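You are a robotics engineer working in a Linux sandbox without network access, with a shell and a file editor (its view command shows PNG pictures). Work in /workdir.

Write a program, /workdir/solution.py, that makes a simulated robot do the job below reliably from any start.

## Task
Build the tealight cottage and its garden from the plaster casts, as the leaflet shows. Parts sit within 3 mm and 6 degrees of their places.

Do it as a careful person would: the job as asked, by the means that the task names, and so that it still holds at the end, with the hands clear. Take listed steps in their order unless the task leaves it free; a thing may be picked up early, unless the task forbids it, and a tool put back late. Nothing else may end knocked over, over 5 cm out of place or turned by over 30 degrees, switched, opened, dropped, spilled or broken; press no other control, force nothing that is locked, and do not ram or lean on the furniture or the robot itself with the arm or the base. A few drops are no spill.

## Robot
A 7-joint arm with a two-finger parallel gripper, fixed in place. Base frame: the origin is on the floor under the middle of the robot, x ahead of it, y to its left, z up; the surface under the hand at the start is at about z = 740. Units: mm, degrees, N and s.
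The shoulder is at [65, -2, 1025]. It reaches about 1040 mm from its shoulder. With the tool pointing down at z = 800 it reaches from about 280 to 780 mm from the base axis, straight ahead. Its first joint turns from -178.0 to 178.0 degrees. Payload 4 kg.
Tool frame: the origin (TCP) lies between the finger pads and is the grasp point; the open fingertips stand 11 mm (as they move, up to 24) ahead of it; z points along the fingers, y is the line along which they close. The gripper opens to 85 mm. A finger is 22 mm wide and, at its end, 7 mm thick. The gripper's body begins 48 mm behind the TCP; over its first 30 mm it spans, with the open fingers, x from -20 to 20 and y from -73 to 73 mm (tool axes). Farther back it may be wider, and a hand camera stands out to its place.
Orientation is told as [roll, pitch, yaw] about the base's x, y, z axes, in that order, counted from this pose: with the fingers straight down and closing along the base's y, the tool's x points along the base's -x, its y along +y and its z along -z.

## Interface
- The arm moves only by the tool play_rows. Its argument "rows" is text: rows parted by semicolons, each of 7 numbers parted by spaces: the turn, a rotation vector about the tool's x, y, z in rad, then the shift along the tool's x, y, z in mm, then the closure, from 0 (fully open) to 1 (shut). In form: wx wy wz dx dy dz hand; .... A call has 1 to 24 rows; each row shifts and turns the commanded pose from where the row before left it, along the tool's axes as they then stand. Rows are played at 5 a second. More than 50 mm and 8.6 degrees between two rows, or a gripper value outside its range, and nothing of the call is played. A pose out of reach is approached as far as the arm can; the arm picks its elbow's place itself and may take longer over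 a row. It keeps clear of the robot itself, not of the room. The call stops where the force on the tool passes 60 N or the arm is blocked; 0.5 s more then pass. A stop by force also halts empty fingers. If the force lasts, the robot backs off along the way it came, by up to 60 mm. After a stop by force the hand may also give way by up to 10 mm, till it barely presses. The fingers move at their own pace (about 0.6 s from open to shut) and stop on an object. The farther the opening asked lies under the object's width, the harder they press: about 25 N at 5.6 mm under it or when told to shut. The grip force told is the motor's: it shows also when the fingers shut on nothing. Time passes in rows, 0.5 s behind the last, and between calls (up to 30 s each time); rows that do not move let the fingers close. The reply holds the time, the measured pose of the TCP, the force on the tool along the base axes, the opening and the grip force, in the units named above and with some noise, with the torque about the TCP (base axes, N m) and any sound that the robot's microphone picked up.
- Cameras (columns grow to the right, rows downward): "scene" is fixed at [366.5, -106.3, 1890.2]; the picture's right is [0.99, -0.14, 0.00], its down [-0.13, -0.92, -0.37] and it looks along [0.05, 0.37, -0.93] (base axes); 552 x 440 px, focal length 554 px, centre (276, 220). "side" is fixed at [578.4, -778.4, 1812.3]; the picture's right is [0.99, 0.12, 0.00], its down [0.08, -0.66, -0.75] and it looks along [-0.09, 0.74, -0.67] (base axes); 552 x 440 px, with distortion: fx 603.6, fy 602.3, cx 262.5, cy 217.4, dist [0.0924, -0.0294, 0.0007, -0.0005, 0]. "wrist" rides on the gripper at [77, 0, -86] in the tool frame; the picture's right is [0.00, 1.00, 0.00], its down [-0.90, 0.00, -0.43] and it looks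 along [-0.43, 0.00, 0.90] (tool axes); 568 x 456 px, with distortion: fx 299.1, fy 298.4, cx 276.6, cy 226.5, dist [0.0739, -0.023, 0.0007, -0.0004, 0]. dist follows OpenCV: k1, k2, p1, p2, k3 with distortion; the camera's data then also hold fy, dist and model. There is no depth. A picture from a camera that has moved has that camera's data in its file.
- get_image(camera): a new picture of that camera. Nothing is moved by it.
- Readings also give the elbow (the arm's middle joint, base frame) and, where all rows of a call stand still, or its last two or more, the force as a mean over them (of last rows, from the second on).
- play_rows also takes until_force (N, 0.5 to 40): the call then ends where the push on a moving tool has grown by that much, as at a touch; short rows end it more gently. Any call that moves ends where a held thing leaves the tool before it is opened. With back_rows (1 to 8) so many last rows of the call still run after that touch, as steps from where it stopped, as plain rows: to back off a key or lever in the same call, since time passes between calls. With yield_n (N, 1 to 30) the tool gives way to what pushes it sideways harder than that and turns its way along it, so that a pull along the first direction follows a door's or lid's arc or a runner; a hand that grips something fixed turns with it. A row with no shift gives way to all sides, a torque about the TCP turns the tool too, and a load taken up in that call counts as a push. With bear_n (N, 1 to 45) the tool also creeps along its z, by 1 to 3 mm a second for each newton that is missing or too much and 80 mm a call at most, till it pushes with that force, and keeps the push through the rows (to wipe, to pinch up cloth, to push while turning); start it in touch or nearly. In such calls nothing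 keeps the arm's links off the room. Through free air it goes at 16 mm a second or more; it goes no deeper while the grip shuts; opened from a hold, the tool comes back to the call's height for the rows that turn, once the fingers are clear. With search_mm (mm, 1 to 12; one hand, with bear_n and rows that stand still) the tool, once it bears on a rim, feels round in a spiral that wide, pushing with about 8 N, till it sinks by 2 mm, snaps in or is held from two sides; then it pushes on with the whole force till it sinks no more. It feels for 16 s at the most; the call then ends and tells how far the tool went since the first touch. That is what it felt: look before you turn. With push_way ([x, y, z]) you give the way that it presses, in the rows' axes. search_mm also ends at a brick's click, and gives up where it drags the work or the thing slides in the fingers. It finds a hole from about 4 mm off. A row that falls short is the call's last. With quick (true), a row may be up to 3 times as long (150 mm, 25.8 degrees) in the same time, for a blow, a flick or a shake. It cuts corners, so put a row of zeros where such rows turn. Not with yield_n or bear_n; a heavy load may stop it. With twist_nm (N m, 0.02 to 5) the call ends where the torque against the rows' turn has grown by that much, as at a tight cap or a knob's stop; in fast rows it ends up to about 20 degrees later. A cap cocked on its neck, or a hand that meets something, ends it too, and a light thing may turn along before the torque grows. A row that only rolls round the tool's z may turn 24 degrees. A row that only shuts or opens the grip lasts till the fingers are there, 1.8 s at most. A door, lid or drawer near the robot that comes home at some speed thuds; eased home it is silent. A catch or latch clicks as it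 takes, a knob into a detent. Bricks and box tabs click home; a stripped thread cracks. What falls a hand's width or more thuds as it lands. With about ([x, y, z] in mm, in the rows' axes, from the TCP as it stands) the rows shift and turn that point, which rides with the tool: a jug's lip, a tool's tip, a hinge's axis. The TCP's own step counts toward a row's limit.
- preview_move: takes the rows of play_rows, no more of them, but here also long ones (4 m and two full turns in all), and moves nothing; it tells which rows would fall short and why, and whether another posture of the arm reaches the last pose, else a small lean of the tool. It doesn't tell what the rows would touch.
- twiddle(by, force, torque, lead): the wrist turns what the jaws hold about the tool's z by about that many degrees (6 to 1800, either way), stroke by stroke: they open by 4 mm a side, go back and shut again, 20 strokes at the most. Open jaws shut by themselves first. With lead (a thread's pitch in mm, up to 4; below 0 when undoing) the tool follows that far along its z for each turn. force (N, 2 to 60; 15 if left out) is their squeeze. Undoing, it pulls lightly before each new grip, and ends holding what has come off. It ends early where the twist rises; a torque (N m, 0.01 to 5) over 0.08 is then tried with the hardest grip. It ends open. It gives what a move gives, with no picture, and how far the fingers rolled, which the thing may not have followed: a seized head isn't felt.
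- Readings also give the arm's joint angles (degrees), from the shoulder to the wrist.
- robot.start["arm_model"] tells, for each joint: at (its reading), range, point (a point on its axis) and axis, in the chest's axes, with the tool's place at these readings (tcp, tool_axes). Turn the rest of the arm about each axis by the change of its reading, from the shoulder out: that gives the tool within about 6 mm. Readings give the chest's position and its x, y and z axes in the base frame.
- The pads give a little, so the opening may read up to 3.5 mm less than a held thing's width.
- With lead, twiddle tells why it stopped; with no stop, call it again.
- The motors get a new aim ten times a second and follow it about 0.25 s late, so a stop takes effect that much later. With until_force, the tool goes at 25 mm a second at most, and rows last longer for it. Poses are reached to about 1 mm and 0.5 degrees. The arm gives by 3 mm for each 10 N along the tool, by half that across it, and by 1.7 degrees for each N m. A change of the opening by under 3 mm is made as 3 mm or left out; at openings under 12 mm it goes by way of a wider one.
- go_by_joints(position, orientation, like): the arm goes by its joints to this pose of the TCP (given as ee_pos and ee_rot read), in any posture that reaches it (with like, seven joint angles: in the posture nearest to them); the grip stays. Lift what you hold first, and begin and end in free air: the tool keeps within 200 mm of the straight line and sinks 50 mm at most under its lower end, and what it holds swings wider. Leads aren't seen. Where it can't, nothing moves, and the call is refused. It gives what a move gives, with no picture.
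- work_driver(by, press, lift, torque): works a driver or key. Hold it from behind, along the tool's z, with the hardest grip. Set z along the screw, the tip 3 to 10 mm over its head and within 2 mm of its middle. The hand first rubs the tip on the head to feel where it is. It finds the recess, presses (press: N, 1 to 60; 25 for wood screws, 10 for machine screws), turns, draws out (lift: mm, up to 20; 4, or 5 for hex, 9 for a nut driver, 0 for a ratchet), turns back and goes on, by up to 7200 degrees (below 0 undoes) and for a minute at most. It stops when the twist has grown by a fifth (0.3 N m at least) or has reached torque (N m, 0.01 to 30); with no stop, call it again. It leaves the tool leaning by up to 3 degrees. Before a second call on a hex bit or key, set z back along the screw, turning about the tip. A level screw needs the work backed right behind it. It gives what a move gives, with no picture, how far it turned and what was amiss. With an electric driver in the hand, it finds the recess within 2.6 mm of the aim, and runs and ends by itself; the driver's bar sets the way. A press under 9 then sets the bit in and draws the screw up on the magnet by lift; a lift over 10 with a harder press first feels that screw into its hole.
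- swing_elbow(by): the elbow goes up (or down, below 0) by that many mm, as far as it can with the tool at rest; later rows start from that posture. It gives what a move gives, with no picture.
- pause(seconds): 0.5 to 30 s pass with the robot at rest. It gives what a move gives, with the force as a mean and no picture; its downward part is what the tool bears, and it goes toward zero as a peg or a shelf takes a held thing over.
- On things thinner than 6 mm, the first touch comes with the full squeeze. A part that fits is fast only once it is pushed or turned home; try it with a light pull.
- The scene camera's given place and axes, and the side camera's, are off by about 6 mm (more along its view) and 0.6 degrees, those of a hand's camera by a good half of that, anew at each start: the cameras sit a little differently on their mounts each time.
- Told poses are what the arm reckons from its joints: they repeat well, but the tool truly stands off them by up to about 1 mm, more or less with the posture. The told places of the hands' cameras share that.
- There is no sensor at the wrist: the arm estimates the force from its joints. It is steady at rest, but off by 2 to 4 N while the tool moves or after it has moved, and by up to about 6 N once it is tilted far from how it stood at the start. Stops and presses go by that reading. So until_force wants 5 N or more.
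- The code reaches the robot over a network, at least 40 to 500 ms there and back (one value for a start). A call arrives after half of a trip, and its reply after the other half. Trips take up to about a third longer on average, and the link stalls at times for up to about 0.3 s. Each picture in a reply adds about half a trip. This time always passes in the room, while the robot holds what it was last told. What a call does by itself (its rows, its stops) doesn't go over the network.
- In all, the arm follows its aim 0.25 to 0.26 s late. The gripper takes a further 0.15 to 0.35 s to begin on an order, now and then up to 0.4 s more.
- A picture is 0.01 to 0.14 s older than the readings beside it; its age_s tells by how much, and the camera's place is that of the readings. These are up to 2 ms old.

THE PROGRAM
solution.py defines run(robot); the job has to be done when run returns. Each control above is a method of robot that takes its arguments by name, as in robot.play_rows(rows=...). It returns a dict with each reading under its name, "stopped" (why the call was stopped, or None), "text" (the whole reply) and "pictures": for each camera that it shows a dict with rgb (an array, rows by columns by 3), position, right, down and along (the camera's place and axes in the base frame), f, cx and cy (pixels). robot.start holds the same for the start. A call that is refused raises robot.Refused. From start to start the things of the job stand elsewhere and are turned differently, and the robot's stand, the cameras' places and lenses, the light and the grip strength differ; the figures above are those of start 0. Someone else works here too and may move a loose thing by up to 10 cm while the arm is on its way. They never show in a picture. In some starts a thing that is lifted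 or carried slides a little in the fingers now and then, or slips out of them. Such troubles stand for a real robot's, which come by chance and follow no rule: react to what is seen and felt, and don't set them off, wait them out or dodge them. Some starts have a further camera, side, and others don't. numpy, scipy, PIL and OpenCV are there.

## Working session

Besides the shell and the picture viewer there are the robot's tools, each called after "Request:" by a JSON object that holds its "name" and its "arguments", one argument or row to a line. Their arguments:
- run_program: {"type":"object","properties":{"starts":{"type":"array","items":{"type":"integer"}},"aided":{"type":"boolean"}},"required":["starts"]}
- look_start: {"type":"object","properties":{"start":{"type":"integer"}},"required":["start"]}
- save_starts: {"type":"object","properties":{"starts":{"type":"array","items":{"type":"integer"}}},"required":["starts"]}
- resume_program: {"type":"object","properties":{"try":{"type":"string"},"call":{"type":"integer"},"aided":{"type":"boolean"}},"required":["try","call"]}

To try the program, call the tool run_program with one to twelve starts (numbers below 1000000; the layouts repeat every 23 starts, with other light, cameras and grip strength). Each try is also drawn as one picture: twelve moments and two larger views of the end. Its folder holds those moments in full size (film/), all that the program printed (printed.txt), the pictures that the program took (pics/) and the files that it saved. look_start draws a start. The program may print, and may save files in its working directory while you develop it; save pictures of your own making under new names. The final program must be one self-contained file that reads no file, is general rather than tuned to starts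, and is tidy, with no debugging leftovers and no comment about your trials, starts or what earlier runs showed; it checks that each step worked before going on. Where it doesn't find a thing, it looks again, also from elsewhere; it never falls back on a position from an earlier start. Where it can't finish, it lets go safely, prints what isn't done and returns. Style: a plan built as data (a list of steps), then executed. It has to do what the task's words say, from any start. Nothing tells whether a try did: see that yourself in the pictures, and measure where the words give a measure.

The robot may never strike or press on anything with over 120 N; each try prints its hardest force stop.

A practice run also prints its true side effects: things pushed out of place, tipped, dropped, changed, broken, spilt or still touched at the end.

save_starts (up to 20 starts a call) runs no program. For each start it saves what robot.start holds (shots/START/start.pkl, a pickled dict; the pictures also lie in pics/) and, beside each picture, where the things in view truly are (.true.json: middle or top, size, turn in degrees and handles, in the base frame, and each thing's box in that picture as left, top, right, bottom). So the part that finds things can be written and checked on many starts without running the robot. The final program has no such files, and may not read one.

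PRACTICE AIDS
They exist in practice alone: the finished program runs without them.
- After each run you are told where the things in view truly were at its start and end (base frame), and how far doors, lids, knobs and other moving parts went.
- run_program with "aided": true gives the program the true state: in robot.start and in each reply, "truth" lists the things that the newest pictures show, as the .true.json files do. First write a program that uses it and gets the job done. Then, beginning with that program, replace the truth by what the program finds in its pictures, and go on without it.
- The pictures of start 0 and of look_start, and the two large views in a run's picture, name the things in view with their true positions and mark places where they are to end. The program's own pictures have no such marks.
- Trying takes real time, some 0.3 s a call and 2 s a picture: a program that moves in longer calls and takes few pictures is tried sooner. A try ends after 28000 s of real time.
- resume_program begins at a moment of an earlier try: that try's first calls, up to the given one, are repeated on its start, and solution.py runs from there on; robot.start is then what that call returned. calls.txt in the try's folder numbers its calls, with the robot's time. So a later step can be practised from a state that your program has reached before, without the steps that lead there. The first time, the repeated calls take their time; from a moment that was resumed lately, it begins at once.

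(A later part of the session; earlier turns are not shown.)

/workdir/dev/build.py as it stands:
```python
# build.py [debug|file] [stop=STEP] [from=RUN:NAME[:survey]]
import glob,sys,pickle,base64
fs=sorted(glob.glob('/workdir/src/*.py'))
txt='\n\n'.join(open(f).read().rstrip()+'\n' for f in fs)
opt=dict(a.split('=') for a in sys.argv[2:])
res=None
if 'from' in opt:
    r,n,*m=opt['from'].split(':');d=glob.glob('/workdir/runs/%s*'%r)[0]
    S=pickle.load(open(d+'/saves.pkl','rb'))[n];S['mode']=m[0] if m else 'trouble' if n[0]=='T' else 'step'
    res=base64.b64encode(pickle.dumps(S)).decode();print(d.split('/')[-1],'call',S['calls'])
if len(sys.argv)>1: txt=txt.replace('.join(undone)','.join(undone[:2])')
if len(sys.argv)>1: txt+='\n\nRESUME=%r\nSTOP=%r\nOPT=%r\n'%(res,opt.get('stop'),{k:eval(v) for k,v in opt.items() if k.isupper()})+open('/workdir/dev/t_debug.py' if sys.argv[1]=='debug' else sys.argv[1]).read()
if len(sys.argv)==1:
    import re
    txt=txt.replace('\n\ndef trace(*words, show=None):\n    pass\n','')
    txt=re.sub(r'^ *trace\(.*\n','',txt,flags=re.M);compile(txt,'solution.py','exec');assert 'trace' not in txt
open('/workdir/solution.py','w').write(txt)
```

```bash
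cd /workdir && python3 dev/build.py && python3 dev/lint.py; cp solution.py dev/clean_047.py; sed -n 1,350p src/g_build.py
```

```text
unused local __init__ layer
attrs never read set()
lines 2288 longest 132 over 130: 1
# ---------------------------------------------------------------- building

SURVEY_HEIGHT = 1050.0
SURVEY_RINGS = [[(350, 30), (640, 20)], [(420, 23), (700, 17)], [(380, 26), (540, 22), (680, 19)]]
FARTHEST = 940.0
ATTEMPTS = 8
GATE = 1.5
TOUCH = 6.0
EASY_MOVE, HARDEST_MOVE, REGRASP_COST = 3.3, 9.3, 1.2


class Held(Thing):
    """A part in the hand. Its pose is in the tool's frame; `was` is the part as it stood before."""

    def __init__(self, was, grasp, T, taken_at):
        super().__init__(was.kind, T)
        self.was, self.grasp, self.first, self.taken_at = was, grasp, T, taken_at

    @property
    def steady(self):
        """Whether it has neither slid far nor swung between the pads."""
        contact = shift(*self.grasp.contact)
        moved = offset(contact, self.T @ inv(self.first) @ contact)
        return np.linalg.norm(moved[:3]) < 9 and abs(moved[4]) < 2.7


class Unsteady(Trouble):
    """The part is still in the hand, but has to be grasped anew."""


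class Cramped(Trouble):
    """The hand has no room to grasp a part."""


class Lost(Trouble):
    """A thing is not where it was last seen."""

    def __init__(self, thing):
        super().__init__(f"the {thing.kind.name} is not where it was", thing)


class Builder:
    """Keeps track of what stands where, and carries out the steps of the plan."""

    def __init__(self, robot):
        self.robot, self.arm = robot, Arm(robot)
        self.outline = table_outline(View(robot.start["pictures"]["scene"]))
        self.rings = itertools.cycle(SURVEY_RINGS)
        self.calibrated = False
        self.base = self.rack = self.table = None
        self.loose, self.clutter, self.mishaps = [], [], []
        self.built = {}
        self.held = None

    # What stands where. Built parts are kept in the base's frame and the held part in the tool's.

    def standing(self):
        return {step.name: Thing(step.kind, self.base.T @ T) for step, T in self.built.items()}

    def things(self, without=None):
        fixed = [thing for thing in (self.base, self.rack) if thing]
        return [t for t in fixed + list(self.standing().values()) + self.loose + self.clutter if t is not without]

    def room(self, without=None):
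        return Room([TABLE_TOP] + self.things(without))

    def bodies(self, views, without=None):
        """What may hide edges in these pictures."""
        carried = [(self.held.shape, views[-1].tool @ self.held.T)] if self.held and without is not self.held else []
        return carried + [t.body for t in self.things(without) if t.kind and not (without and np.allclose(t.T, without.T))]

    def undone(self):
        return [step for step in PLAN if step not in self.built]

    def missing(self):
        """The kinds of the parts that are still needed but have not been found."""
        return list((Counter(step.kind for step in self.undone()) - Counter(thing.kind for thing in self.loose)).elements())

    def riders(self):
        return [(hand_shape(int(self.arm.opening)), np.eye(4))] + ([self.held.body] if self.held else [])

    # Getting about and looking

    def travel(self, goal):
        if self.arm.twisted:
            self.rise()
        self.arm.move(route(self.arm, goal, self.riders(), self.room(), 0.6 if self.held else 1.0), rest=2)
        self.arm.raise_elbow()

    def rise(self):
        arm = self.arm
        arm.raise_elbow()
        stopped = arm.play(line(arm.pose, arm.within_reach(shift(z=SURVEY_HEIGHT - arm.pose[2, 3]) @ arm.pose)), rest=1)
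        if stopped or arm.twisted:
            arm.unwind()

    def look_at(self, point, distance, earlier=()):
        """Takes a picture of a point, from a direction unlike those of the earlier pictures."""
        arm, room, options = self.arm, self.room(), []
        azimuth, now = heading(point - arm.shoulder), arm.polar(arm.pose, arm.roll)[5]
        for side, tilt, twist in itertools.product((0, -20, 20), range(-60, 11, 10), range(-135, 136, 45)):
            T = arm.from_polar([azimuth, 0, 0, side, tilt, twist])
            sight = (T @ CAMERA_MOUNT)[:3, :3] @ unit([0, -0.1, 1])
            T = shift(*(point - distance * sight - (T @ CAMERA_MOUNT)[:3, 3])) @ T
            slant = np.degrees(np.arccos(-sight[2]))
            alike = sum(np.exp(-(np.linalg.norm(sight - unit(point - view.eye)) / 0.45) ** 2) for view in earlier)
            options.append((arm.strain(T) + ((slant - 20) / 18) ** 2 + 3 * alike + abs(side) / 60 + abs(twist - now) / 250, T))
        options = [T for cost, T in sorted(options, key=lambda option: option[0]) if np.isfinite(cost)]
        for height, T in itertools.product((60, 150), options):
            if not room.hides(T, [point + height * UP]) and clear_way([T], self.riders(), room, TRAVEL_GAP):
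                self.travel(T)
                return arm.look()
        if distance < 350:
            return self.look_at(point, distance + 50, earlier)
        raise Trouble("there is no place to look from")

    def look_round(self, point, distance, count):
        views = []
        for _ in range(count):
            views.append(self.look_at(point, distance, views))
        return views

    def sweep(self):
        """Pictures from above the whole table, taken along rings round the robot; other rings each time."""
        arm, views = self.arm, []
        self.rise()
        arm.jaws(WIDEST)
        for radius, step in next(self.rings):
            stops = [arm.from_polar([azimuth, radius, SURVEY_HEIGHT, 0, -25.5, 0]) for azimuth in range(96, -97, -step)]
            stops = [T for T in stops if cv2.pointPolygonTest(self.outline, (T @ CAMERA_MOUNT)[:2, 3].tolist(), True) > -90]
            if stops and np.linalg.norm((stops[-1] - arm.pose)[:3, 3]) < np.linalg.norm((stops[0] - arm.pose)[:3, 3]):
                stops.reverse()
            for T in stops:
                for _ in range(2):
                    if arm.twisted:
                        arm.unwind()
                    if not arm.play(arm.arc(arm.pose, T, arm.roll), rest=2):
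                        break
                arm.raise_elbow()
                views.append(arm.look())
        return views

    def survey(self):
        """Lists all that stands on the table, and looks again while something is missing."""
        for _ in range(3):
            try:
                views = self.sweep()
                self.table = table_tint(views)
                self.place_base(views)
                self.take_stock(views)
                return
            except Trouble as trouble:
                print(f"Looking again: {trouble}.")
        if not self.calibrated:
            raise Trouble("the base was not found")

    def place_base(self, views):
        """Finds the base. The first time, it also calibrates the hand camera on it."""
        if self.calibrated and self.base_shows([most_central(views, self.base.centre)]):
            return
        chart = Chart(views, self.table)
        found = chart.find([BASE])
        if not found:
            raise Trouble("the base was not found")
        guesses = [found[0].T, found[0].T @ BASE.twins[0]]
        self.base = Thing(BASE, max(guesses, key=lambda T: T[:3, 0] @ (self.base or found[0]).T[:3, 0]))
        self.rack, self.loose, self.clutter = None, [], chart.leaflet(self.arm.shoulder) + chart.clutter()
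        if self.calibrated:
            return self.pin_down(self.base, self.look_round(self.base.centre, 300, 3))
        azimuth, radius = self.arm.polar(self.base.T)[:2]
        near = []
        for twist in (-135, -45, 45, 135):
            self.travel(self.arm.from_polar([azimuth, min(radius, 640), TABLE + 130, 0, 0, twist]))
            near.append(self.arm.look())
        near.append(self.look_at(self.base.centre, 230, near))
        support, T, correction = calibrate(views, near, self.base.T)
        trace("calibrated", round(support, 2), offset(np.eye(4), correction).round(2))
        if support < 0.75:
            raise Lost(self.base)
        self.base.T, self.arm.correction, self.calibrated = T, correction, True
        for view in views:
            view.T = view.told @ correction

    def take_stock(self, views):
        """Finds the rack, the parts that are still needed, and the clutter. Walls always take a close look."""
        chart = Chart(views, self.table)
        for thing in [self.base, *self.standing().values()]:
            chart.explain(thing)
        leaflet = chart.leaflet(self.arm.shoulder)
        self.rack, self.loose = next(iter(chart.find([RACK])), None), []
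        self.clutter = leaflet + chart.clutter()
        if self.rack and set(self.missing()) & set(RACKED):
            close = self.look_round(self.rack.centre + 20 * UP, 270, 3)
            self.rack.T = locate(RACK, self.rack.T, close, [5, 5, 0, 0, 0, 4], reaches=(10, 6, 4, 2, 2)).T
            self.enlist(racked_parts(self.rack, close, self.missing()), chart)
        self.loose += chart.find([kind for kind in self.missing() if not kind.shutters], self.credible)
        self.clutter = leaflet + chart.clutter()
        if self.missing():
            self.find_strays(chart, leaflet)
            self.clutter = leaflet + chart.clutter()
        trace("stock", len(self.clutter), [(t.kind.name, *t.centre[:2].round(), round(lean(t.T))) for t in self.loose])
        if self.missing():
            raise Trouble("no " + ", ".join(kind.name for kind in self.missing()) + " in sight")

    def enlist(self, things, chart):
        """Notes loose parts. If there is a window wall too many, the one seen first is the door wall with its door hidden."""
        for thing in things:
            self.loose.append(thing)
            chart.explain(thing)
        walls = [thing for thing in self.loose if thing.kind is WINDOW_WALL]
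        if len(walls) > sum(step.kind is WINDOW_WALL for step in self.undone()):
            walls[0].kind = DOOR_WALL

    def credible(self, thing):
        """Whether a part that seems to stand somewhere is within reach, and has not misled before."""
        return self.arm.polar(thing.T)[1] < FARTHEST and all(np.linalg.norm(thing.centre - place) > 8 for place in self.mishaps)

    def find_strays(self, chart, leaflet):
        """Looks closely for missing parts, which may have fallen in any pose: in the place that is next to be
        filled, where things went wrong, and wherever the table is covered by something of their colour."""
        def apart(a, b):
            return np.linalg.norm((a - b)[:2])

        step, searched = self.undone()[0], []
        seat = Thing(step.kind, self.base.T @ step.place)
        if step.kind in self.missing() and self.sits(step, self.look_round(seat.centre, 230, 3), 0.6):
            self.built[step] = step.place
        patches = [place for place in chart.patches_like(self.missing()) if apart(place, self.arm.shoulder) < FARTHEST]
        patches.sort(key=lambda place: apart(place, (self.mishaps or [seat.centre])[-1]))
        for place in self.mishaps[-1:] + patches[:4] + self.mishaps[-2:-5:-1]:
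            if self.missing() and all(apart(place, other) > 50 for other in searched):
                searched.append(place)
                with contextlib.suppress(Trouble):
                    self.search(place, chart, leaflet)

    def search(self, place, chart, leaflet):
        views = self.look_round(np.r_[place[:2], TABLE + 20], 230, 4)
        for kind in self.missing():
            thing = find_fallen(kind, place, views, leaflet + [t for t in self.things() if t.kind], self.table, self.outline)
            if thing:
                self.enlist([thing], chart)

    def pin_down(self, thing, views):
        """Refines a loose part's pose. Returns whether that pose clearly beats those that look like it."""
        kind, others = thing.kind, self.bodies(views, thing)
        corners, sigmas = kind.shape.corners, [5, 5, *thing.leeway, 8]
        bottom = apply(thing.T, corners)[:, 2].min()
        guesses = [shift(z=bottom - apply(T, corners)[:, 2].min()) @ T for T in lookalikes(kind, thing.T)]
        step = np.degrees(3.5 / np.linalg.norm((apply(thing.T, corners) - thing.centre)[:, :2], axis=1).max())
        yaws = [0] if len(views) > 1 or kind.turns is ROUND and lean(thing.T) < 1 else step * np.arange(-2, 3)
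        for reaches in ((7, 4, 2.5, 2), (14, 10, 7, 4, 2.5, 2)):
            fits = [surest(locate(kind, about(thing.centre, yaw * UP) @ T, views, sigmas, others, reaches) for yaw in yaws)
                    for T in guesses]
            best = surest(fits)
            other = locate(kind, lengthwise(kind, best.T, views, others, 2 * reaches[0]), views, sigmas, others, (3, 2, 2))
            best = other if other.support > best.support + 0.08 else best
            trace("pin", kind.name, round(best.support, 2), np.round([f.evidence for f in fits]), offset(thing.T, best.T).round(1), show=(views[-1], kind.shape, best.T, others))
            if best.support > 0.6:
                thing.T = best.T
                return lead(fits) > 8 and best.support > 0.68
        raise Lost(thing)

    def examine(self, thing, views):
        """Pins a part down, with further pictures from elsewhere while it is unclear."""
        while len(views) < 4:
            with contextlib.suppress(Lost):
                if self.pin_down(thing, views):
                    return
            views.append(self.look_at(thing.centre, 200, views))
        self.pin_down(thing, views)

    # Choosing what to do

    def source(self, thing, room):
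        poses = [thing.T @ turn(z=angle) for angle in thing.kind.turns]
        return Station(self.arm, room, poses, 40 * UP, 45, (2, 4, 7, 10, 14, 18),
                       STILL if thing.kind in RACKED else thing.shape.centre, thing)

    def target(self, step, room):
        place = self.base.T @ step.place
        poses = [place @ turn(z=angle) for angle in step.kind.turns]
        return Station(self.arm, room, poses, (step.depth + 15) * place[:3, :3] @ step.way, 25, (1.5, 3, 4.5, 6, 8))

    def free_spot(self, thing, room):
        """A bare spot on the table within easy reach, as near to a thing as may be."""
        azimuth, options = self.arm.polar(thing.T)[0], []
        for turned, radius in itertools.product(range(-90, 91, 4), range(380, 641, 20)):
            spot = self.arm.from_polar([azimuth + turned, radius, TABLE, 0, 0, 0])[:3, 3]
            free = min([cv2.pointPolygonTest(self.outline, spot[:2].tolist(), True)]
                       + [-cv2.pointPolygonTest(foot, spot[:2].tolist(), True) for foot in room.feet])
            short = max(thing.shape.radius + 55 - free, 0)
            options.append((short / 10 + np.linalg.norm(spot - thing.centre) / 250 + abs(radius - 520) / 150, tuple(spot)))
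        return shift(*min(options)[1])

    def free_slots(self, kind):
        """The poses in which a part of this kind could stand in the rack."""
        slots = [self.rack.T @ slot for slot in SLOTS] if self.rack and kind in RACKED else []
        return [T @ turn(z=angle) for T in slots for angle in kind.turns
                if all(np.linalg.norm((thing.centre - T[:3, 3])[:2]) > 25 for thing in self.loose)]

    def next_move(self, thing, step):
        """A move straight to the part's place if its step is due, or else one to a spot where it can be grasped better.

        A fallen part that can't be stood upright in one move is first brought into another of its rests.
        """
        kind, room = thing.kind, self.room(thing)
        source, target = self.source(thing, room), self.target(step, room)
        direct = best_move(kind, source, target, HARDEST_MOVE) if step is self.undone()[0] else None
        best = (direct.cost if direct else 2 * HARDEST_MOVE, direct, True)
        if best[0] < EASY_MOVE:
            return best
        spot, stops = self.free_spot(thing, room), []
        for rest in (*kind.rests, kind.shape.lying(thing.T)):
            for yaw in range(0, 360, 360 if kind.turns is ROUND and lean(rest) < 1 else 45):
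                bench = self.source(Thing(kind, spot @ turn(z=yaw) @ rest), room)
                onward = best_move(kind, bench, target, min(best[0] - REGRASP_COST, HARDEST_MOVE))
                first = onward and best_move(kind, source, bench, min(best[0] - REGRASP_COST - onward.cost, HARDEST_MOVE))
                stops += list(bench.poses) if onward else []
                if first:
                    best = (first.cost + onward.cost + REGRASP_COST, first, False)
            if best[1] or not stops:
                break
            target = Station(self.arm, room, stops, 40 * UP, 45)
        return best

    def tumble(self, thing):
        """A move that turns a fallen part as far toward upright as the hand can, for it to topple from there."""
        kind, room = thing.kind, self.room(thing)
        source, spot = self.source(thing, room), self.free_spot(thing, room)
        for angle, height in itertools.product(range(20, int(lean(thing.T)) - 30, 12), (0, 8)):
            poses = [spot @ flat(0, 0, height, yaw) @ kind.shape.grounded(turn(*angle * axis))
                     for yaw in range(0, 360, 45) for axis in np.vstack([np.eye(3)[:2], -np.eye(3)[:2]])]
            move = best_move(kind, source, Station(self.arm, room, poses, 40 * UP, 45), HARDEST_MOVE)
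            if move:
                return move.cost, move, False
        return np.inf, None, False

    # Taking and setting

    def hover(self, thing, tool, farthest=120):
        """The tool drawn back from a grasp till it is above the part."""
        rise = thing.top + 12 - apply(tool, hand_shape(40).corners)[:, 2].min()
        return self.arm.within_reach(tool @ shift(z=-np.clip(rise / -tool[2, 2], 35, farthest)))

    def take(self, thing, choose):
        """Looks closely at a part, grasps and lifts it. Returns the move that was chosen for it, and whether it is final."""
        arm, views = self.arm, []
        for _ in range(6):
            _, move, final = choose(thing)
            if not move:
```

```bash
cd /workdir && sed -n 350,700p src/g_build.py
```

```text
            if not move:
                raise Cramped("no grasp suits it", thing)
            above = self.hover(thing, move.source @ move.grasp.tool)
            if views and np.linalg.norm(offset(arm.pose, above)) < 14:
                break
            if abs(arm.opening - move.grasp.opening) > 3:
                arm.jaws(move.grasp.opening)
            self.travel(above)
            views.append(arm.look())
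            self.examine(thing, views)
        else:
            raise Lost(thing)
        grasp, tool = move.grasp, move.source @ move.grasp.tool
        thing.T = likest(thing.kind, thing.T, move.source)
        trace("grasp", final, round(move.cost, 1), grasp.width, "lean", round(180 - lean(tool)), round(180 - lean(move.target @ grasp.tool)), "tips", round(lean(move.source)), round(lean(move.target)))
        if abs(arm.opening - grasp.opening) > 3:
            arm.jaws(grasp.opening)
        arm.move(line(arm.pose, self.hover(thing, tool)), rest=0)
        close = self.hover(thing, tool, APPROACH)
        arm.move(line(arm.pose, close, 5) + line(close, tool, 5), until_force=TOUCH + 3)
        if np.linalg.norm(offset(tool, arm.pose)[:3]) > 0.8:
            arm.move([arm.nearest(tool, [grasp.contact], [1], tool[:3, 2])])
        views.append(arm.look())
        support, T, _ = locate(thing.kind, thing.T, views[-1:], [1, 1, *thing.leeway, 1], self.bodies(views, thing), (4, 2.5, 2))
        trace("between", round(support, 2), offset(thing.T, T).round(2), offset(tool, arm.pose).round(2), show=(views[-1], thing.shape, T, ()))
        if support < 0.4:
            raise Lost(thing)
        inside = inv(arm.pose) @ T
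        arm.grip(grasp.width)
        trace("opening", arm.opening, arm.squeeze, arm.force)
        if not arm.holds(grasp.width):
            raise Trouble("the fingers did not close on it as expected", thing)
        slip = offset(np.eye(4), inside @ grasp.tool) * (1, 0, 1, 0, 1, 0)
        self.loose.remove(thing)
        self.held = Held(thing, grasp, nudge(slip) @ inv(grasp.tool), arm.pose)
        arm.move(line(arm.pose, shift(z=30) @ arm.pose, 10), rest=2)
        self.check_hold(arm.look())
        return move, final

    def check_hold(self, view):
        """Measures how the part sits between the fingers, and returns its pose in the tool's frame."""
        held, others, readings = self.held, self.bodies([view], self.held), []
        if not self.arm.carries:
            raise Trouble("the part has slipped out of the fingers")
        downs = [0] + [np.degrees(np.arctan2(-T[2, 0], -T[2, 2])) for T in (held.taken_at, view.tool)]
        for doubt, (merit, slip) in zip((0, 0.14, 0.27), slips(view, held.shape, held.T, held.grasp.contact, downs, others)):
            support, T, _ = locate(held.kind, view.tool @ slip @ held.T, [view], [0.3, 0.3, 0.2, 0.3, 0.2, 0.3], others,
                                   (4, 2.5, 2, 2), view.tool @ shift(*held.grasp.contact))
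            readings.append((merit + support - doubt, support, slip, T))
            if readings[-1][0] > 1.1:
                break
        _, support, slip, T = max(readings, key=lambda reading: reading[0])
        trace("hold" if np.allclose(slip, np.eye(4)) else "hold SLID", round(support, 2), np.round([r[0] for r in readings], 2), offset(np.eye(4), slip)[::2].round(1), offset(view.tool @ slip @ held.T, T), show=(view, held.shape, T, others))
        if support > 0.38:
            held.T = slip @ held.T
            if held.steady and self.arm.holds(held.grasp.width):
                return inv(view.tool) @ T
        raise Unsteady("it has shifted in the fingers")

    def base_shows(self, views):
        """Whether the base shows where it was last seen; if so, its pose is brought up to date."""
        others, fits = self.bodies(views, self.base), []
        for x, y in lattice((0, -2, 2), (0, -2, 2)):
            fits.append(locate(BASE, self.base.T @ shift(x, y), views, [2, 2, 0.7, 0.15, 0.15, 1], others, (6, 3, 2, 2)))
            if fits[-1].support > 0.8:
                break
        support, T, _ = surest(fits)
        trace("base", round(support, 2), offset(self.base.T, T).round(2))
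        if support > 0.5:
            self.base.T = T
        return support > 0.5

    def sight(self, step, turned):
        """Looks at the held part and its place. Returns the tool's pose that seats it."""
        view = self.arm.look()
        hold = self.check_hold(view)
        if not self.base_shows([view]):
            raise Lost(self.base)
        place = self.base.T @ step.place
        if step.guides:
            tops, moves = [], []
            for name in step.guides:
                guide = self.standing()[name]
                T = locate(guide.kind, guide.T, [view], [0.4, 0.4, 0.1, 0.2, 0.2, 0.7], self.bodies([view], guide), (3, 2, 2)).T
                top = (0, 0, guide.shape.corners[:, 2].max() - 7)
                nominal = apply(self.base.T @ STEPS[name].place, top)
                tops.append(nominal)
                moves.append((apply(T, top) - nominal) * (1, 1, 0))
                trace("guide", name, 0, (moves[-1] @ self.base.T[:3, :3]).round(2), show=(view, guide.shape, T, self.bodies([view], guide)))
            between = tops[-1] - tops[0]
            yaw = wrap(heading(between + moves[-1] - moves[0]) - heading(between))
            place = shift(*np.mean(moves, axis=0)) @ pose(place[:3, 3], spin((0, 0, yaw)) @ place[:3, :3])
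        return place @ turned @ inv(hold)

    def insert(self, step, move):
        """Carries the held part to its place and lets it down into it."""
        arm, way = self.arm, (self.base.T @ step.place)[:3, :3] @ step.way
        turned = inv(self.base.T @ step.place) @ move.target
        self.travel(shift(*way * (step.depth + 15)) @ move.target @ inv(self.held.T))
        corners = step.kind.shape.corners
        low, high = corners[corners[:, 2] < 1].min(0), corners[corners[:, 2] < 1].max(0)
        outline = [(x, y, z) for z in (0, step.depth) for x in (low[0], high[0]) for y in (low[1], high[1])]
        tipped = np.tan(np.radians(lean(turned)))
        weights, drop = np.repeat([1, 0.15], 4), max(step.depth - 2 / max(tipped, 0.01), 0)
        near_enough = drop + np.clip(step.depth - 4.5, 1.5, 7)
        for attempt in range(4):
            for looks in range(6):
                seat, points = self.sight(step, turned), apply(self.held.T, outline)
                gate = shift(*way * (step.depth + GATE)) @ seat
                miss = (apply(arm.pose, points[:4]) - apply(gate, points[:4])).mean(0)
                trace("miss", (miss @ self.base.T[:3, :3]).round(2), offset(gate, arm.pose)[3:].round(2), "stray %.2f" % stray(arm.pose, gate, points, weights, way))
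                aim = arm.nearest(gate, points, weights, way)
                now, best = (stray(T, gate, points, weights, way) for T in (arm.pose, aim))
                if abs(miss @ way) < 1.1 and now < max(best + 0.06, 0.2 + 0.03 * looks):
                    break
                arm.move(line(arm.pose, shift(*way * 2) @ aim, 6) + [shift(*way) @ aim, aim], rest=2)
            start, left = arm.pose, (arm.pose[:3, 3] - seat[:3, 3]) @ way - max(drop, 0.4)
            depths = sorted({*np.arange(1, min(left, 5.5)), *np.arange(8, left - 6, 4),
                             *np.arange(left, max(left - 4.5, 5.5), -1), left})
            arm.play([shift(*-way * depth) @ start for depth in depths], rest=1, until_force=TOUCH)
            miss = (apply(arm.pose, points[:4]) - apply(seat, points[:4])).mean(0)
            trace("pressed", "-", arm.force, miss @ self.base.T[:3, :3], "depth", step.depth)
            if attempt and miss @ way > max(near_enough, step.depth - 4):
                arm.play([], rest=2, bear_n=TOUCH, search_mm=2, push_way=(-way @ arm.pose[:3, :3]).tolist())
                miss = (apply(arm.pose, points[:4]) - apply(seat, points[:4])).mean(0)
                trace("felt", "-", arm.force, miss @ self.base.T[:3, :3], "depth", step.depth)
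            if miss @ way < near_enough:
                return
            arm.move(line(arm.pose, shift(*way * (step.depth + GATE + 2 - miss @ way)) @ arm.pose, 6), rest=2)
        raise Trouble("it does not go in")

    def set_down(self, target):
        """Stands the held part on the table or in a slot of the rack."""
        arm, kind = self.arm, self.held.kind
        self.travel(shift(z=28) @ target @ inv(self.held.T))
        with contextlib.suppress(Unsteady):
            self.check_hold(arm.look())
        for aside in (0, 1, -1, 0) if kind in RACKED else (0,):
            tool = target @ shift(y=aside) @ inv(self.held.T)
            arm.move(line(arm.pose, shift(z=26) @ tool, 6))
            arm.play([shift(z=z) @ tool for z in np.r_[24:4:-2, 4:-2.5:-0.7]], rest=1, until_force=TOUCH)
            trace("down", (arm.pose - tool)[:3, 3], arm.force)
            if arm.pose[2, 3] < tool[2, 3] + 7:
                break
        self.let_go()
        return Thing(kind, target)

    def put_back(self):
        """Sets the held part down where it was taken, or else wherever the hand has room."""
        arm, held, room = self.arm, self.held, self.room()
        kind, part = held.kind, Thing(held.kind, arm.pose @ held.T)
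        grasp = Grasp(kind, inv(held.T), held.grasp.width, held.grasp.contact)

        def suiting(poses):
            return Station(arm, room, poses, 40 * UP, 45).suit(grasp)[1] if poses else None

        origin = held.taken_at @ held.first
        if not self.base.underlies(held.was.centre) and suiting([origin]) is not None:
            self.set_down(origin)
            return held.was
        spot = self.free_spot(part, room)
        poses = [spot @ turn(z=yaw) @ rest for rest in kind.rests for yaw in range(0, 360, 30)]
        suited = (T for T in map(suiting, (self.free_slots(kind), poses[:12], poses)) if T is not None)
        return self.set_down(next(suited, spot @ kind.shape.grounded(part.T)))

    def let_go(self):
        """Opens the hand and draws it back."""
        arm = self.arm
        thing = Thing(self.held.kind, arm.pose @ self.held.T)
        arm.jaws(self.held.grasp.opening)
        self.held = None
        arm.move(line(arm.pose, self.hover(thing, arm.pose, APPROACH), 15), rest=2)

    def sits(self, step, views, least_support=0.45):
        """Whether a part shows in its place. If it shows beside it or turned wrongly, it counts as loose again."""
        place = Thing(step.kind, self.base.T @ step.place)
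        others = self.bodies(views, place)
        while True:
            fits = [locate(step.kind, T, views, [1.5, 1.5, 1.5, 1.5, 1.5, 2], others, (5, 3, 2, 2))
                    for T in lookalikes(step.kind, place.T)]
            if len(views) > 2 or surest(fits).support > 0.55 and lead(fits) > (6 if surest(fits) is fits[0] else 12):
                break
            views = views + [self.look_at(place.centre, 200, views)]
        support, T, _ = surest(fits)
        miss = offset(place.T, T)
        trace("verify", step.name, round(support, 2), miss.round(2), np.round([f.evidence for f in fits]), show=(views[-1], place.shape, T, others))
        if support > least_support and np.linalg.norm(miss[:3]) < 2.5 and np.linalg.norm(miss[3:]) < 5:
            return True
        if support > 0.6:
            self.loose.append(Thing(step.kind, T))
        return False

    def pick(self, step):
        """The loose part that is easiest to use for a step. One that lies on the base comes first,
        and one that has given trouble last."""
        def effort(thing):
            troubles = sum(np.linalg.norm(thing.centre - place) < 15 for place in self.mishaps)
            return self.next_move(thing, step)[0] + HARDEST_MOVE * (troubles - self.base.underlies(thing.centre))

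        parts = [thing for thing in self.loose if thing.kind is step.kind]
        return min(parts, key=effort) if len(parts) > 1 else parts[0]

    def make_room(self, thing, step):
        """Helps a part that no grasp suits: stands a neighbour that is in the way elsewhere, turns the
        part over, or else pushes it, or one that lies against it, toward open space."""
        later = {later.kind: later for later in self.undone()[1:]}
        neighbours = sorted(self.loose, key=lambda other: np.linalg.norm(other.centre - thing.centre))[1:4]
        for other in neighbours:
            self.loose.remove(other)
            in_the_way = other.kind in later and self.next_move(thing, step)[1]
            self.loose.append(other)
            if in_the_way and self.next_move(other, later[other.kind])[1]:
                trace("ROOM", other.kind.name)
                return self.set_down(self.take(other, partial(self.next_move, step=later[other.kind]))[0].target)
        if self.tumble(thing)[1]:
            trace("TUMBLE")
            return self.set_down(self.take(thing, self.tumble)[0].target)
        for other in [thing] + [other for other in neighbours if Room([other]).gap(*thing.body) < 3]:
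            stroke = best_push(self.arm, other, self.room(other), self.outline)
            if stroke:
                return self.push(other, *stroke)

    def push(self, thing, start, end):
        arm = self.arm
        trace("PUSH", start[:3, 3].round(), end[:3, 3].round())
        arm.jaws(0)
        self.travel(self.hover(thing, start))
        arm.move(line(arm.pose, start, 5), until_force=TOUCH)
        arm.play(line(start, end, 4), rest=1, until_force=TOUCH)
        arm.move(line(arm.pose, self.hover(thing, arm.pose), 10))

    def carry_out(self, step):
        for _ in range(9):
            try:
                move, final = self.take(self.pick(step), partial(self.next_move, step=step))
                if not final:
                    self.loose.append(self.set_down(move.target))
                    continue
                self.insert(step, move)
            except Unsteady as trouble:
                print(f"{step.name}: {trouble}.")
                trace("UNSTEADY")
                self.loose.append(self.put_back())
                continue
            except Cramped as trouble:
                self.make_room(trouble.thing, step)
                raise
            self.let_go()
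            views, known = [self.arm.look()], len(self.loose)
            if not self.base_shows(views):
                raise Lost(self.base)
            if self.sits(step, views):
                self.built[step] = step.place
                return
            if len(self.loose) == known:
                break
        raise Trouble("it does not sit in its place")

    def free_hand(self):
        """Sets down whatever the hand still holds, and leaves it open."""
        arm = self.arm
        arm.play([], rest=3)
        if self.held and arm.carries:
            arm.play(line(arm.pose, shift(z=30) @ arm.pose, 10))
            with contextlib.suppress(Trouble):
                self.put_back()
        if self.held and arm.carries:
            arm.play(line(arm.pose, shift(z=TABLE - arm.pose[2, 3]) @ arm.pose, 5), until_force=TOUCH)
        self.held = None
        arm.jaws(min(arm.opening + JAW_PLAY, WIDEST))

    def see_through(self, step):
        """Carries out a step; after a mishap it takes stock anew and tries again."""
        for attempt in range(ATTEMPTS):
            try:
                if attempt:
                    self.free_hand()
                    self.survey()
                if step in self.built:
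                    return
                if any(thing.kind is step.kind for thing in self.loose):
                    return self.carry_out(step)
                if attempt:
                    break
            except (Trouble, self.robot.Refused) as trouble:
                print(f"{step.name}: {trouble}.")
                thing = getattr(trouble, "thing", None)
                self.mishaps.append(thing.centre if thing else self.arm.pose[:3, 3])
                trace("TROUBLE", trouble)
        raise Trouble(f"the {step.name} could not be set")

    def inspect(self):
        """Looks the cottage over. Returns the steps whose parts show to be out of place, and counts them as undone.

        The outermost parts tell of those that they cover and rest on.
        """
        views = self.look_round(self.base.centre + 50 * UP, 280, 4)
        if not self.base_shows(views):
            self.survey()
            views = self.look_round(self.base.centre + 50 * UP, 280, 4)
        faulty = []
        for step, thing in zip(list(self.built), self.standing().values()):
            shown = sum(view.edges_of(*thing.body, self.bodies([view], thing))[3].sum() for view in views)
            trace("shown", step.name, round(shown))
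            if step.kind in OUTERMOST and shown > 40 and not self.sits(step, views):
                faulty.append(step)
                self.mishaps.append(thing.centre + 20 * UP)
        for step in faulty:
            del self.built[step]
        return faulty

    def retire(self):
        """Frees the hand and lifts it clear of the work."""
        for action in (self.free_hand, self.rise):
            with contextlib.suppress(Trouble, self.robot.Refused):
                action()


def most_central(views, point):
    return min(views, key=lambda view: np.linalg.norm(view.project(point) - view.size * (0.5, 0.4)))


def surest(sightings):
    return max(sightings, key=lambda sighting: sighting.evidence)


def lead(sightings):
    """By how much evidence the surest sighting beats the next."""
    return -np.diff(sorted([-np.inf] + [sighting.evidence for sighting in sightings], reverse=True))[0]


def likest(kind, T, other):
    """Of the poses in which a part looks the same, the one nearest to another pose."""
    return min((T @ turn(z=angle) for angle in kind.turns), key=lambda same: np.linalg.norm(offset(same, other)[3:]))


def run(robot):
    builder = Builder(robot)
    try:
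        builder.arm.gauge_strength()
        builder.survey()
        for step in PLAN:
            builder.see_through(step)
        for step in builder.inspect():
            builder.see_through(step)
    except (Trouble, robot.Refused) as trouble:
        print(f"Stopping: {trouble}.")
    builder.retire()
    undone = [step.name for step in builder.undone()]
    print("Not done: " + ", ".join(undone) + "." if undone else "The cottage and its garden are built.")
```

```bash
cd /workdir && awk 'length>130' solution.py; grep -n "layer" src/*.py | head; cat dev/t_debug.py
```

```text
                gap = min(gap, 3 * Room([self.stands]).gap(hand_shape(grasp.opening), T, -APPROACH * T[:3, 2], 2.0) - 2 * LEAST_GAP)
src/e_find.py:84:    """Pictures laid flat on the table. In each layer, 1 is covered by something, -1 bare and 0 unknown."""
src/e_find.py:91:        self.eyes, self.layers, self.tints = [view.eye for view in views], [], []
src/e_find.py:99:            self.layers.append(np.where(bare, -1, seen).astype(np.int8))
src/e_find.py:104:        for layer in self.layers:
src/e_find.py:105:            layer *= inside.astype(np.int8)
src/e_find.py:114:        """Takes a thing's outline out of each layer."""
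src/e_find.py:115:        for k, layer in enumerate(self.layers):
src/e_find.py:116:            mask = paint(np.zeros(layer.shape, np.uint8), self.shadow(k, *thing.body), 1)
src/e_find.py:117:            layer[grown(mask, 2) & (layer > 0)] = 0
src/e_find.py:123:        covered = ((np.array(self.layers) > 0).any(axis=0) & ~self.bare).astype(np.uint8)
PARTS = [TEALIGHT, POST, GABLE, RIDGE, SLAB, POT, FIR] + RACKED
_note=Arm.note
def _mynote(self,reply): _note(self,reply);self.force=np.array(reply["ft_force"])
Arm.note=_mynote
def _debug():
    import pickle,time,traceback,base64
    global trace,run
    np.set_printoptions(precision=2,suppress=True,linewidth=200,legacy='1.25')
    calls=[];log=[];lines=[];shows=[];state={'calls':0};saves={}
    KINDS={k.name:k for k in PARTS+[BASE,RACK]}
    look=Arm.look
    def mylook(self):
        v=look(self);v.index=len(log);log.append(('v',cv2.imencode('.png',v.rgb)[1],v.told,v.opening));return v
    Arm.look=mylook
    def pack(t): return t and (t.kind and t.kind.name,t.T,None if t.kind else t.shape.corners)
    def unpack(p): return p and (Thing(KINDS[p[0]],p[1]) if p[0] else Thing(None,p[1],Shape([Solid(p[2])])))
    def save(name):
        b=state['b']
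        saves[name]=dict(calls=state['calls'],base=pack(b.base),rack=pack(b.rack),loose=[pack(t) for t in b.loose],clutter=[pack(t) for t in b.clutter],
            built={s.name:T for s,T in b.built.items()},corr=b.arm.correction,bias=b.arm.bias,table=b.table,outline=b.outline,closure=b.arm.closure,strength=b.arm.strength,
            mishaps=list(b.mishaps),scene=state['scene'],hold=b.held and (pack(b.held.was),(b.held.grasp.tool,b.held.grasp.width,b.held.grasp.contact),b.held.first,b.held.taken_at,b.held.T),step=state.get('step'))
    init=Builder.__init__
    def myinit(self,robot):
        if RESUME:
            S=pickle.loads(base64.b64decode(RESUME));state['calls']=S['calls'];state['first']=S['step']
            robot.start['pictures']=dict(robot.start.get('pictures') or {},**S['scene'])
        state['scene']={k:dict(v) for k,v in robot.start['pictures'].items()}
        init(self,robot);state['b']=self
        if RESUME:
            self.base,self.rack=unpack(S['base']),unpack(S['rack']);self.loose=[unpack(p) for p in S['loose']];self.clutter=[unpack(p) for p in S['clutter']]
            self.built={STEPS[n]:T for n,T in S['built'].items()};self.arm.correction=S['corr'];self.table=S['table'];self.calibrated=True;self.arm.closure=S['closure']
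            self.arm.bias=S['bias'];self.mishaps=S.get('mishaps') or [self.arm.pose[:3,3]]*(S['mode']=='trouble')
            h=S.get('hold') or S.get('held') and ((S['held'][0],S['taken']@S['held'][1],None),S['grasp'][1:],S['held'][1],S['taken'],S['held'][1])
            if h: self.held=Held(unpack(h[0]),Grasp(KINDS[h[0][0]],*h[1]),h[2],h[3]);self.held.T=h[4]
            self.arm.strength=S.get('strength',25);self.arm.gauge_strength=lambda:None
            survey=self.survey
            def first(): 
                self.survey=survey
                if S['mode']=='trouble': self.free_hand();survey()
                if S['mode']=='survey': survey()
            self.survey=first
    Builder.__init__=myinit
    see=Builder.see_through
    def mysee(self,step):
        if step in self.built: return
        state['step']=step.name;save(step.name);lines.append('STEP %s @%d'%(step.name,state['calls']));see(self,step)
        if step.name==STOP: raise KeyboardInterrupt
    Builder.see_through=mysee
    def trace(*w,show=None):
        tag=''
        if w[0]=='STEP': return
        if w[0]=='TROUBLE':
            n='T%d'%sum(k[0]=='T' for k in saves);save(n);w=w+(n,'@%d'%state['calls'])
        if show:
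            v,shape,T,others=show;tag='[%d/%d] '%(len(shows),v.index)
            shows.append((v.index,v.edges_of(shape,T,others)[1],str(w[0]),T))
        lines.append(tag+' '.join(str(x) for x in w))
    class Counted:
        def __init__(self,robot): self.r=robot;self.start=dict(robot.start);self.Refused=robot.Refused
        def __getattr__(self,n):
            f=getattr(self.r,n)
            def g(**k):
                state['calls']+=1;r=f(**k);state['clock']=r.get('clock')
                t=r.get('text','');calls.append((n,k,{a:b for a,b in r.items() if a!='pictures'}))
                extra=[l for l in t.split('\n') if 'sound' in l or 'heard' in l or 'thud' in l]
                if extra: lines.append('SOUND @%d '%state['calls']+' '.join(extra))
                if r.get('stopped') and 'as much as was asked' not in r['stopped']: lines.append('STOP @%d '%state['calls']+r['stopped'])
                return r
            return g
    real=run
    def run(robot):
        t0=time.process_time()
        try: real(Counted(robot))
        except KeyboardInterrupt: pass
        except Exception:
            lines.append(traceback.format_exc());print('CRASH',lines[-1][-120:])
        b=state['b']
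        print('built',len(b.built),'N',b.arm.strength,'presses',sum(l.startswith('pressed') for l in lines))
        open('trace.txt','w').write('\n'.join(lines)+'\ncpu %.0f\n'%(time.process_time()-t0))
        pickle.dump((log,{k:v for k,v in state['scene']['wrist'].items() if k!='rgb'}),open('log.pkl','wb'))
        pickle.dump((shows,b.arm.correction),open('shows.pkl','wb'));pickle.dump(calls,open('calls.pkl','wb'));pickle.dump(saves,open('saves.pkl','wb'))
_debug()
if 'BIAS' in OPT:
    _sight=Builder.sight
    def _biased(self,step,turned):
        a=np.radians(137*PLAN.index(step));return shift(np.cos(a)*OPT['BIAS'],np.sin(a)*OPT['BIAS'],0)@_sight(self,step,turned)
    Builder.sight=_biased
if 'DROP' in OPT:
    import zlib
    _insert=Builder.insert;_D={}
    def _dropping(self,step,move):
        arm=self.arm
        if not _D:
            _D['rng']=np.random.default_rng(zlib.crc32(self.robot.start['pictures']['wrist']['rgb'].tobytes())+int(OPT.get('SEED',0)))
            p=np.array([{TEALIGHT:0.3,RIDGE:0.5,SLAB:0.4,POST:0.6}.get(s.kind,1) for s in PLAN]);p[:int(OPT.get('FIRST',0))]=0
            _D['steps']=set(_D['rng'].choice(20,int(OPT['DROP']),replace=False,p=p/p.sum()))
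        rng=_D['rng'];n=PLAN.index(step)
        if n not in _D['steps']: return _insert(self,step,move)
        _D['steps'].remove(n);u=rng.uniform()
        if u<0.45:
            T=arm.within_reach(shift(*rng.normal(size=2)*8,rng.uniform(10,40))@about(arm.pose[:3,3],rng.normal(size=3)*12)@arm.pose)
            arm.move(line(arm.pose,shift(z=25)@arm.pose,15)+line(shift(z=25)@arm.pose,shift(z=10)@T,15))
        else:
            way=(self.base.T@step.place)[:3,:3]@step.way
            path=route(arm,shift(*way*(step.depth+15))@move.target@inv(self.held.T),self.riders(),self.room(),0.6)
            arm.move(path[:max(1,int(len(path)*(rng.uniform(0.15,0.8) if u<0.85 else 1)))])
        trace('DROPPED',step.name,round(u,2),(arm.pose@self.held.T)[:3,3].round())
        arm.jaws(min(arm.opening+20,85))
        raise Trouble('dropped')
    Builder.insert=_dropping
if 'FLIP' in OPT:
    _carry=Builder.carry_out;_F=set()
    FL={'tealight':([100],'x'),'right gable':([108],'x'),'ridge':([70],'x'),'front slab':([97],'y'),'right chimney pot':([86,180],'x')}
    def _flipping(self,step):
        if step.name in FL and step.name not in _F:
            _F.add(step.name);thing=self.pick(step);kind=thing.kind;angles,ax=FL[step.name];ax=np.eye(3)['xy'.index(ax)]
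            for angle in angles:
                def choose(thing):
                    room=self.room(thing);source,spot=self.source(thing,room),self.free_spot(thing,room)
                    for height in (0,8,16,30,45):
                        poses=[spot@flat(0,0,height,yaw)@kind.shape.grounded(turn(*angle*a)) for yaw in range(0,360,30) for a in (ax,-ax)]
                        globals()['STEEPEST']=100;move=best_move(kind,source,Station(self.arm,room,poses,40*UP,45),16);globals()['STEEPEST']=62
                        if move: return move.cost,move,False
                    return np.inf,None,False
                if not choose(thing)[1]: trace('NOFLIP',step.name,angle);return _carry(self,step)
                thing=self.set_down(self.take(thing,choose)[0].target);self.loose.append(thing)
            trace('DROPPED flip',step.name)
            raise Trouble('flipped',thing)
        return _carry(self,step)
    Builder.carry_out=_flipping
if 'CRUSH' in OPT: CRUSH_COST=OPT['CRUSH']
if 'STRONG' in OPT: STRONG_JAWS=OPT['STRONG']
```

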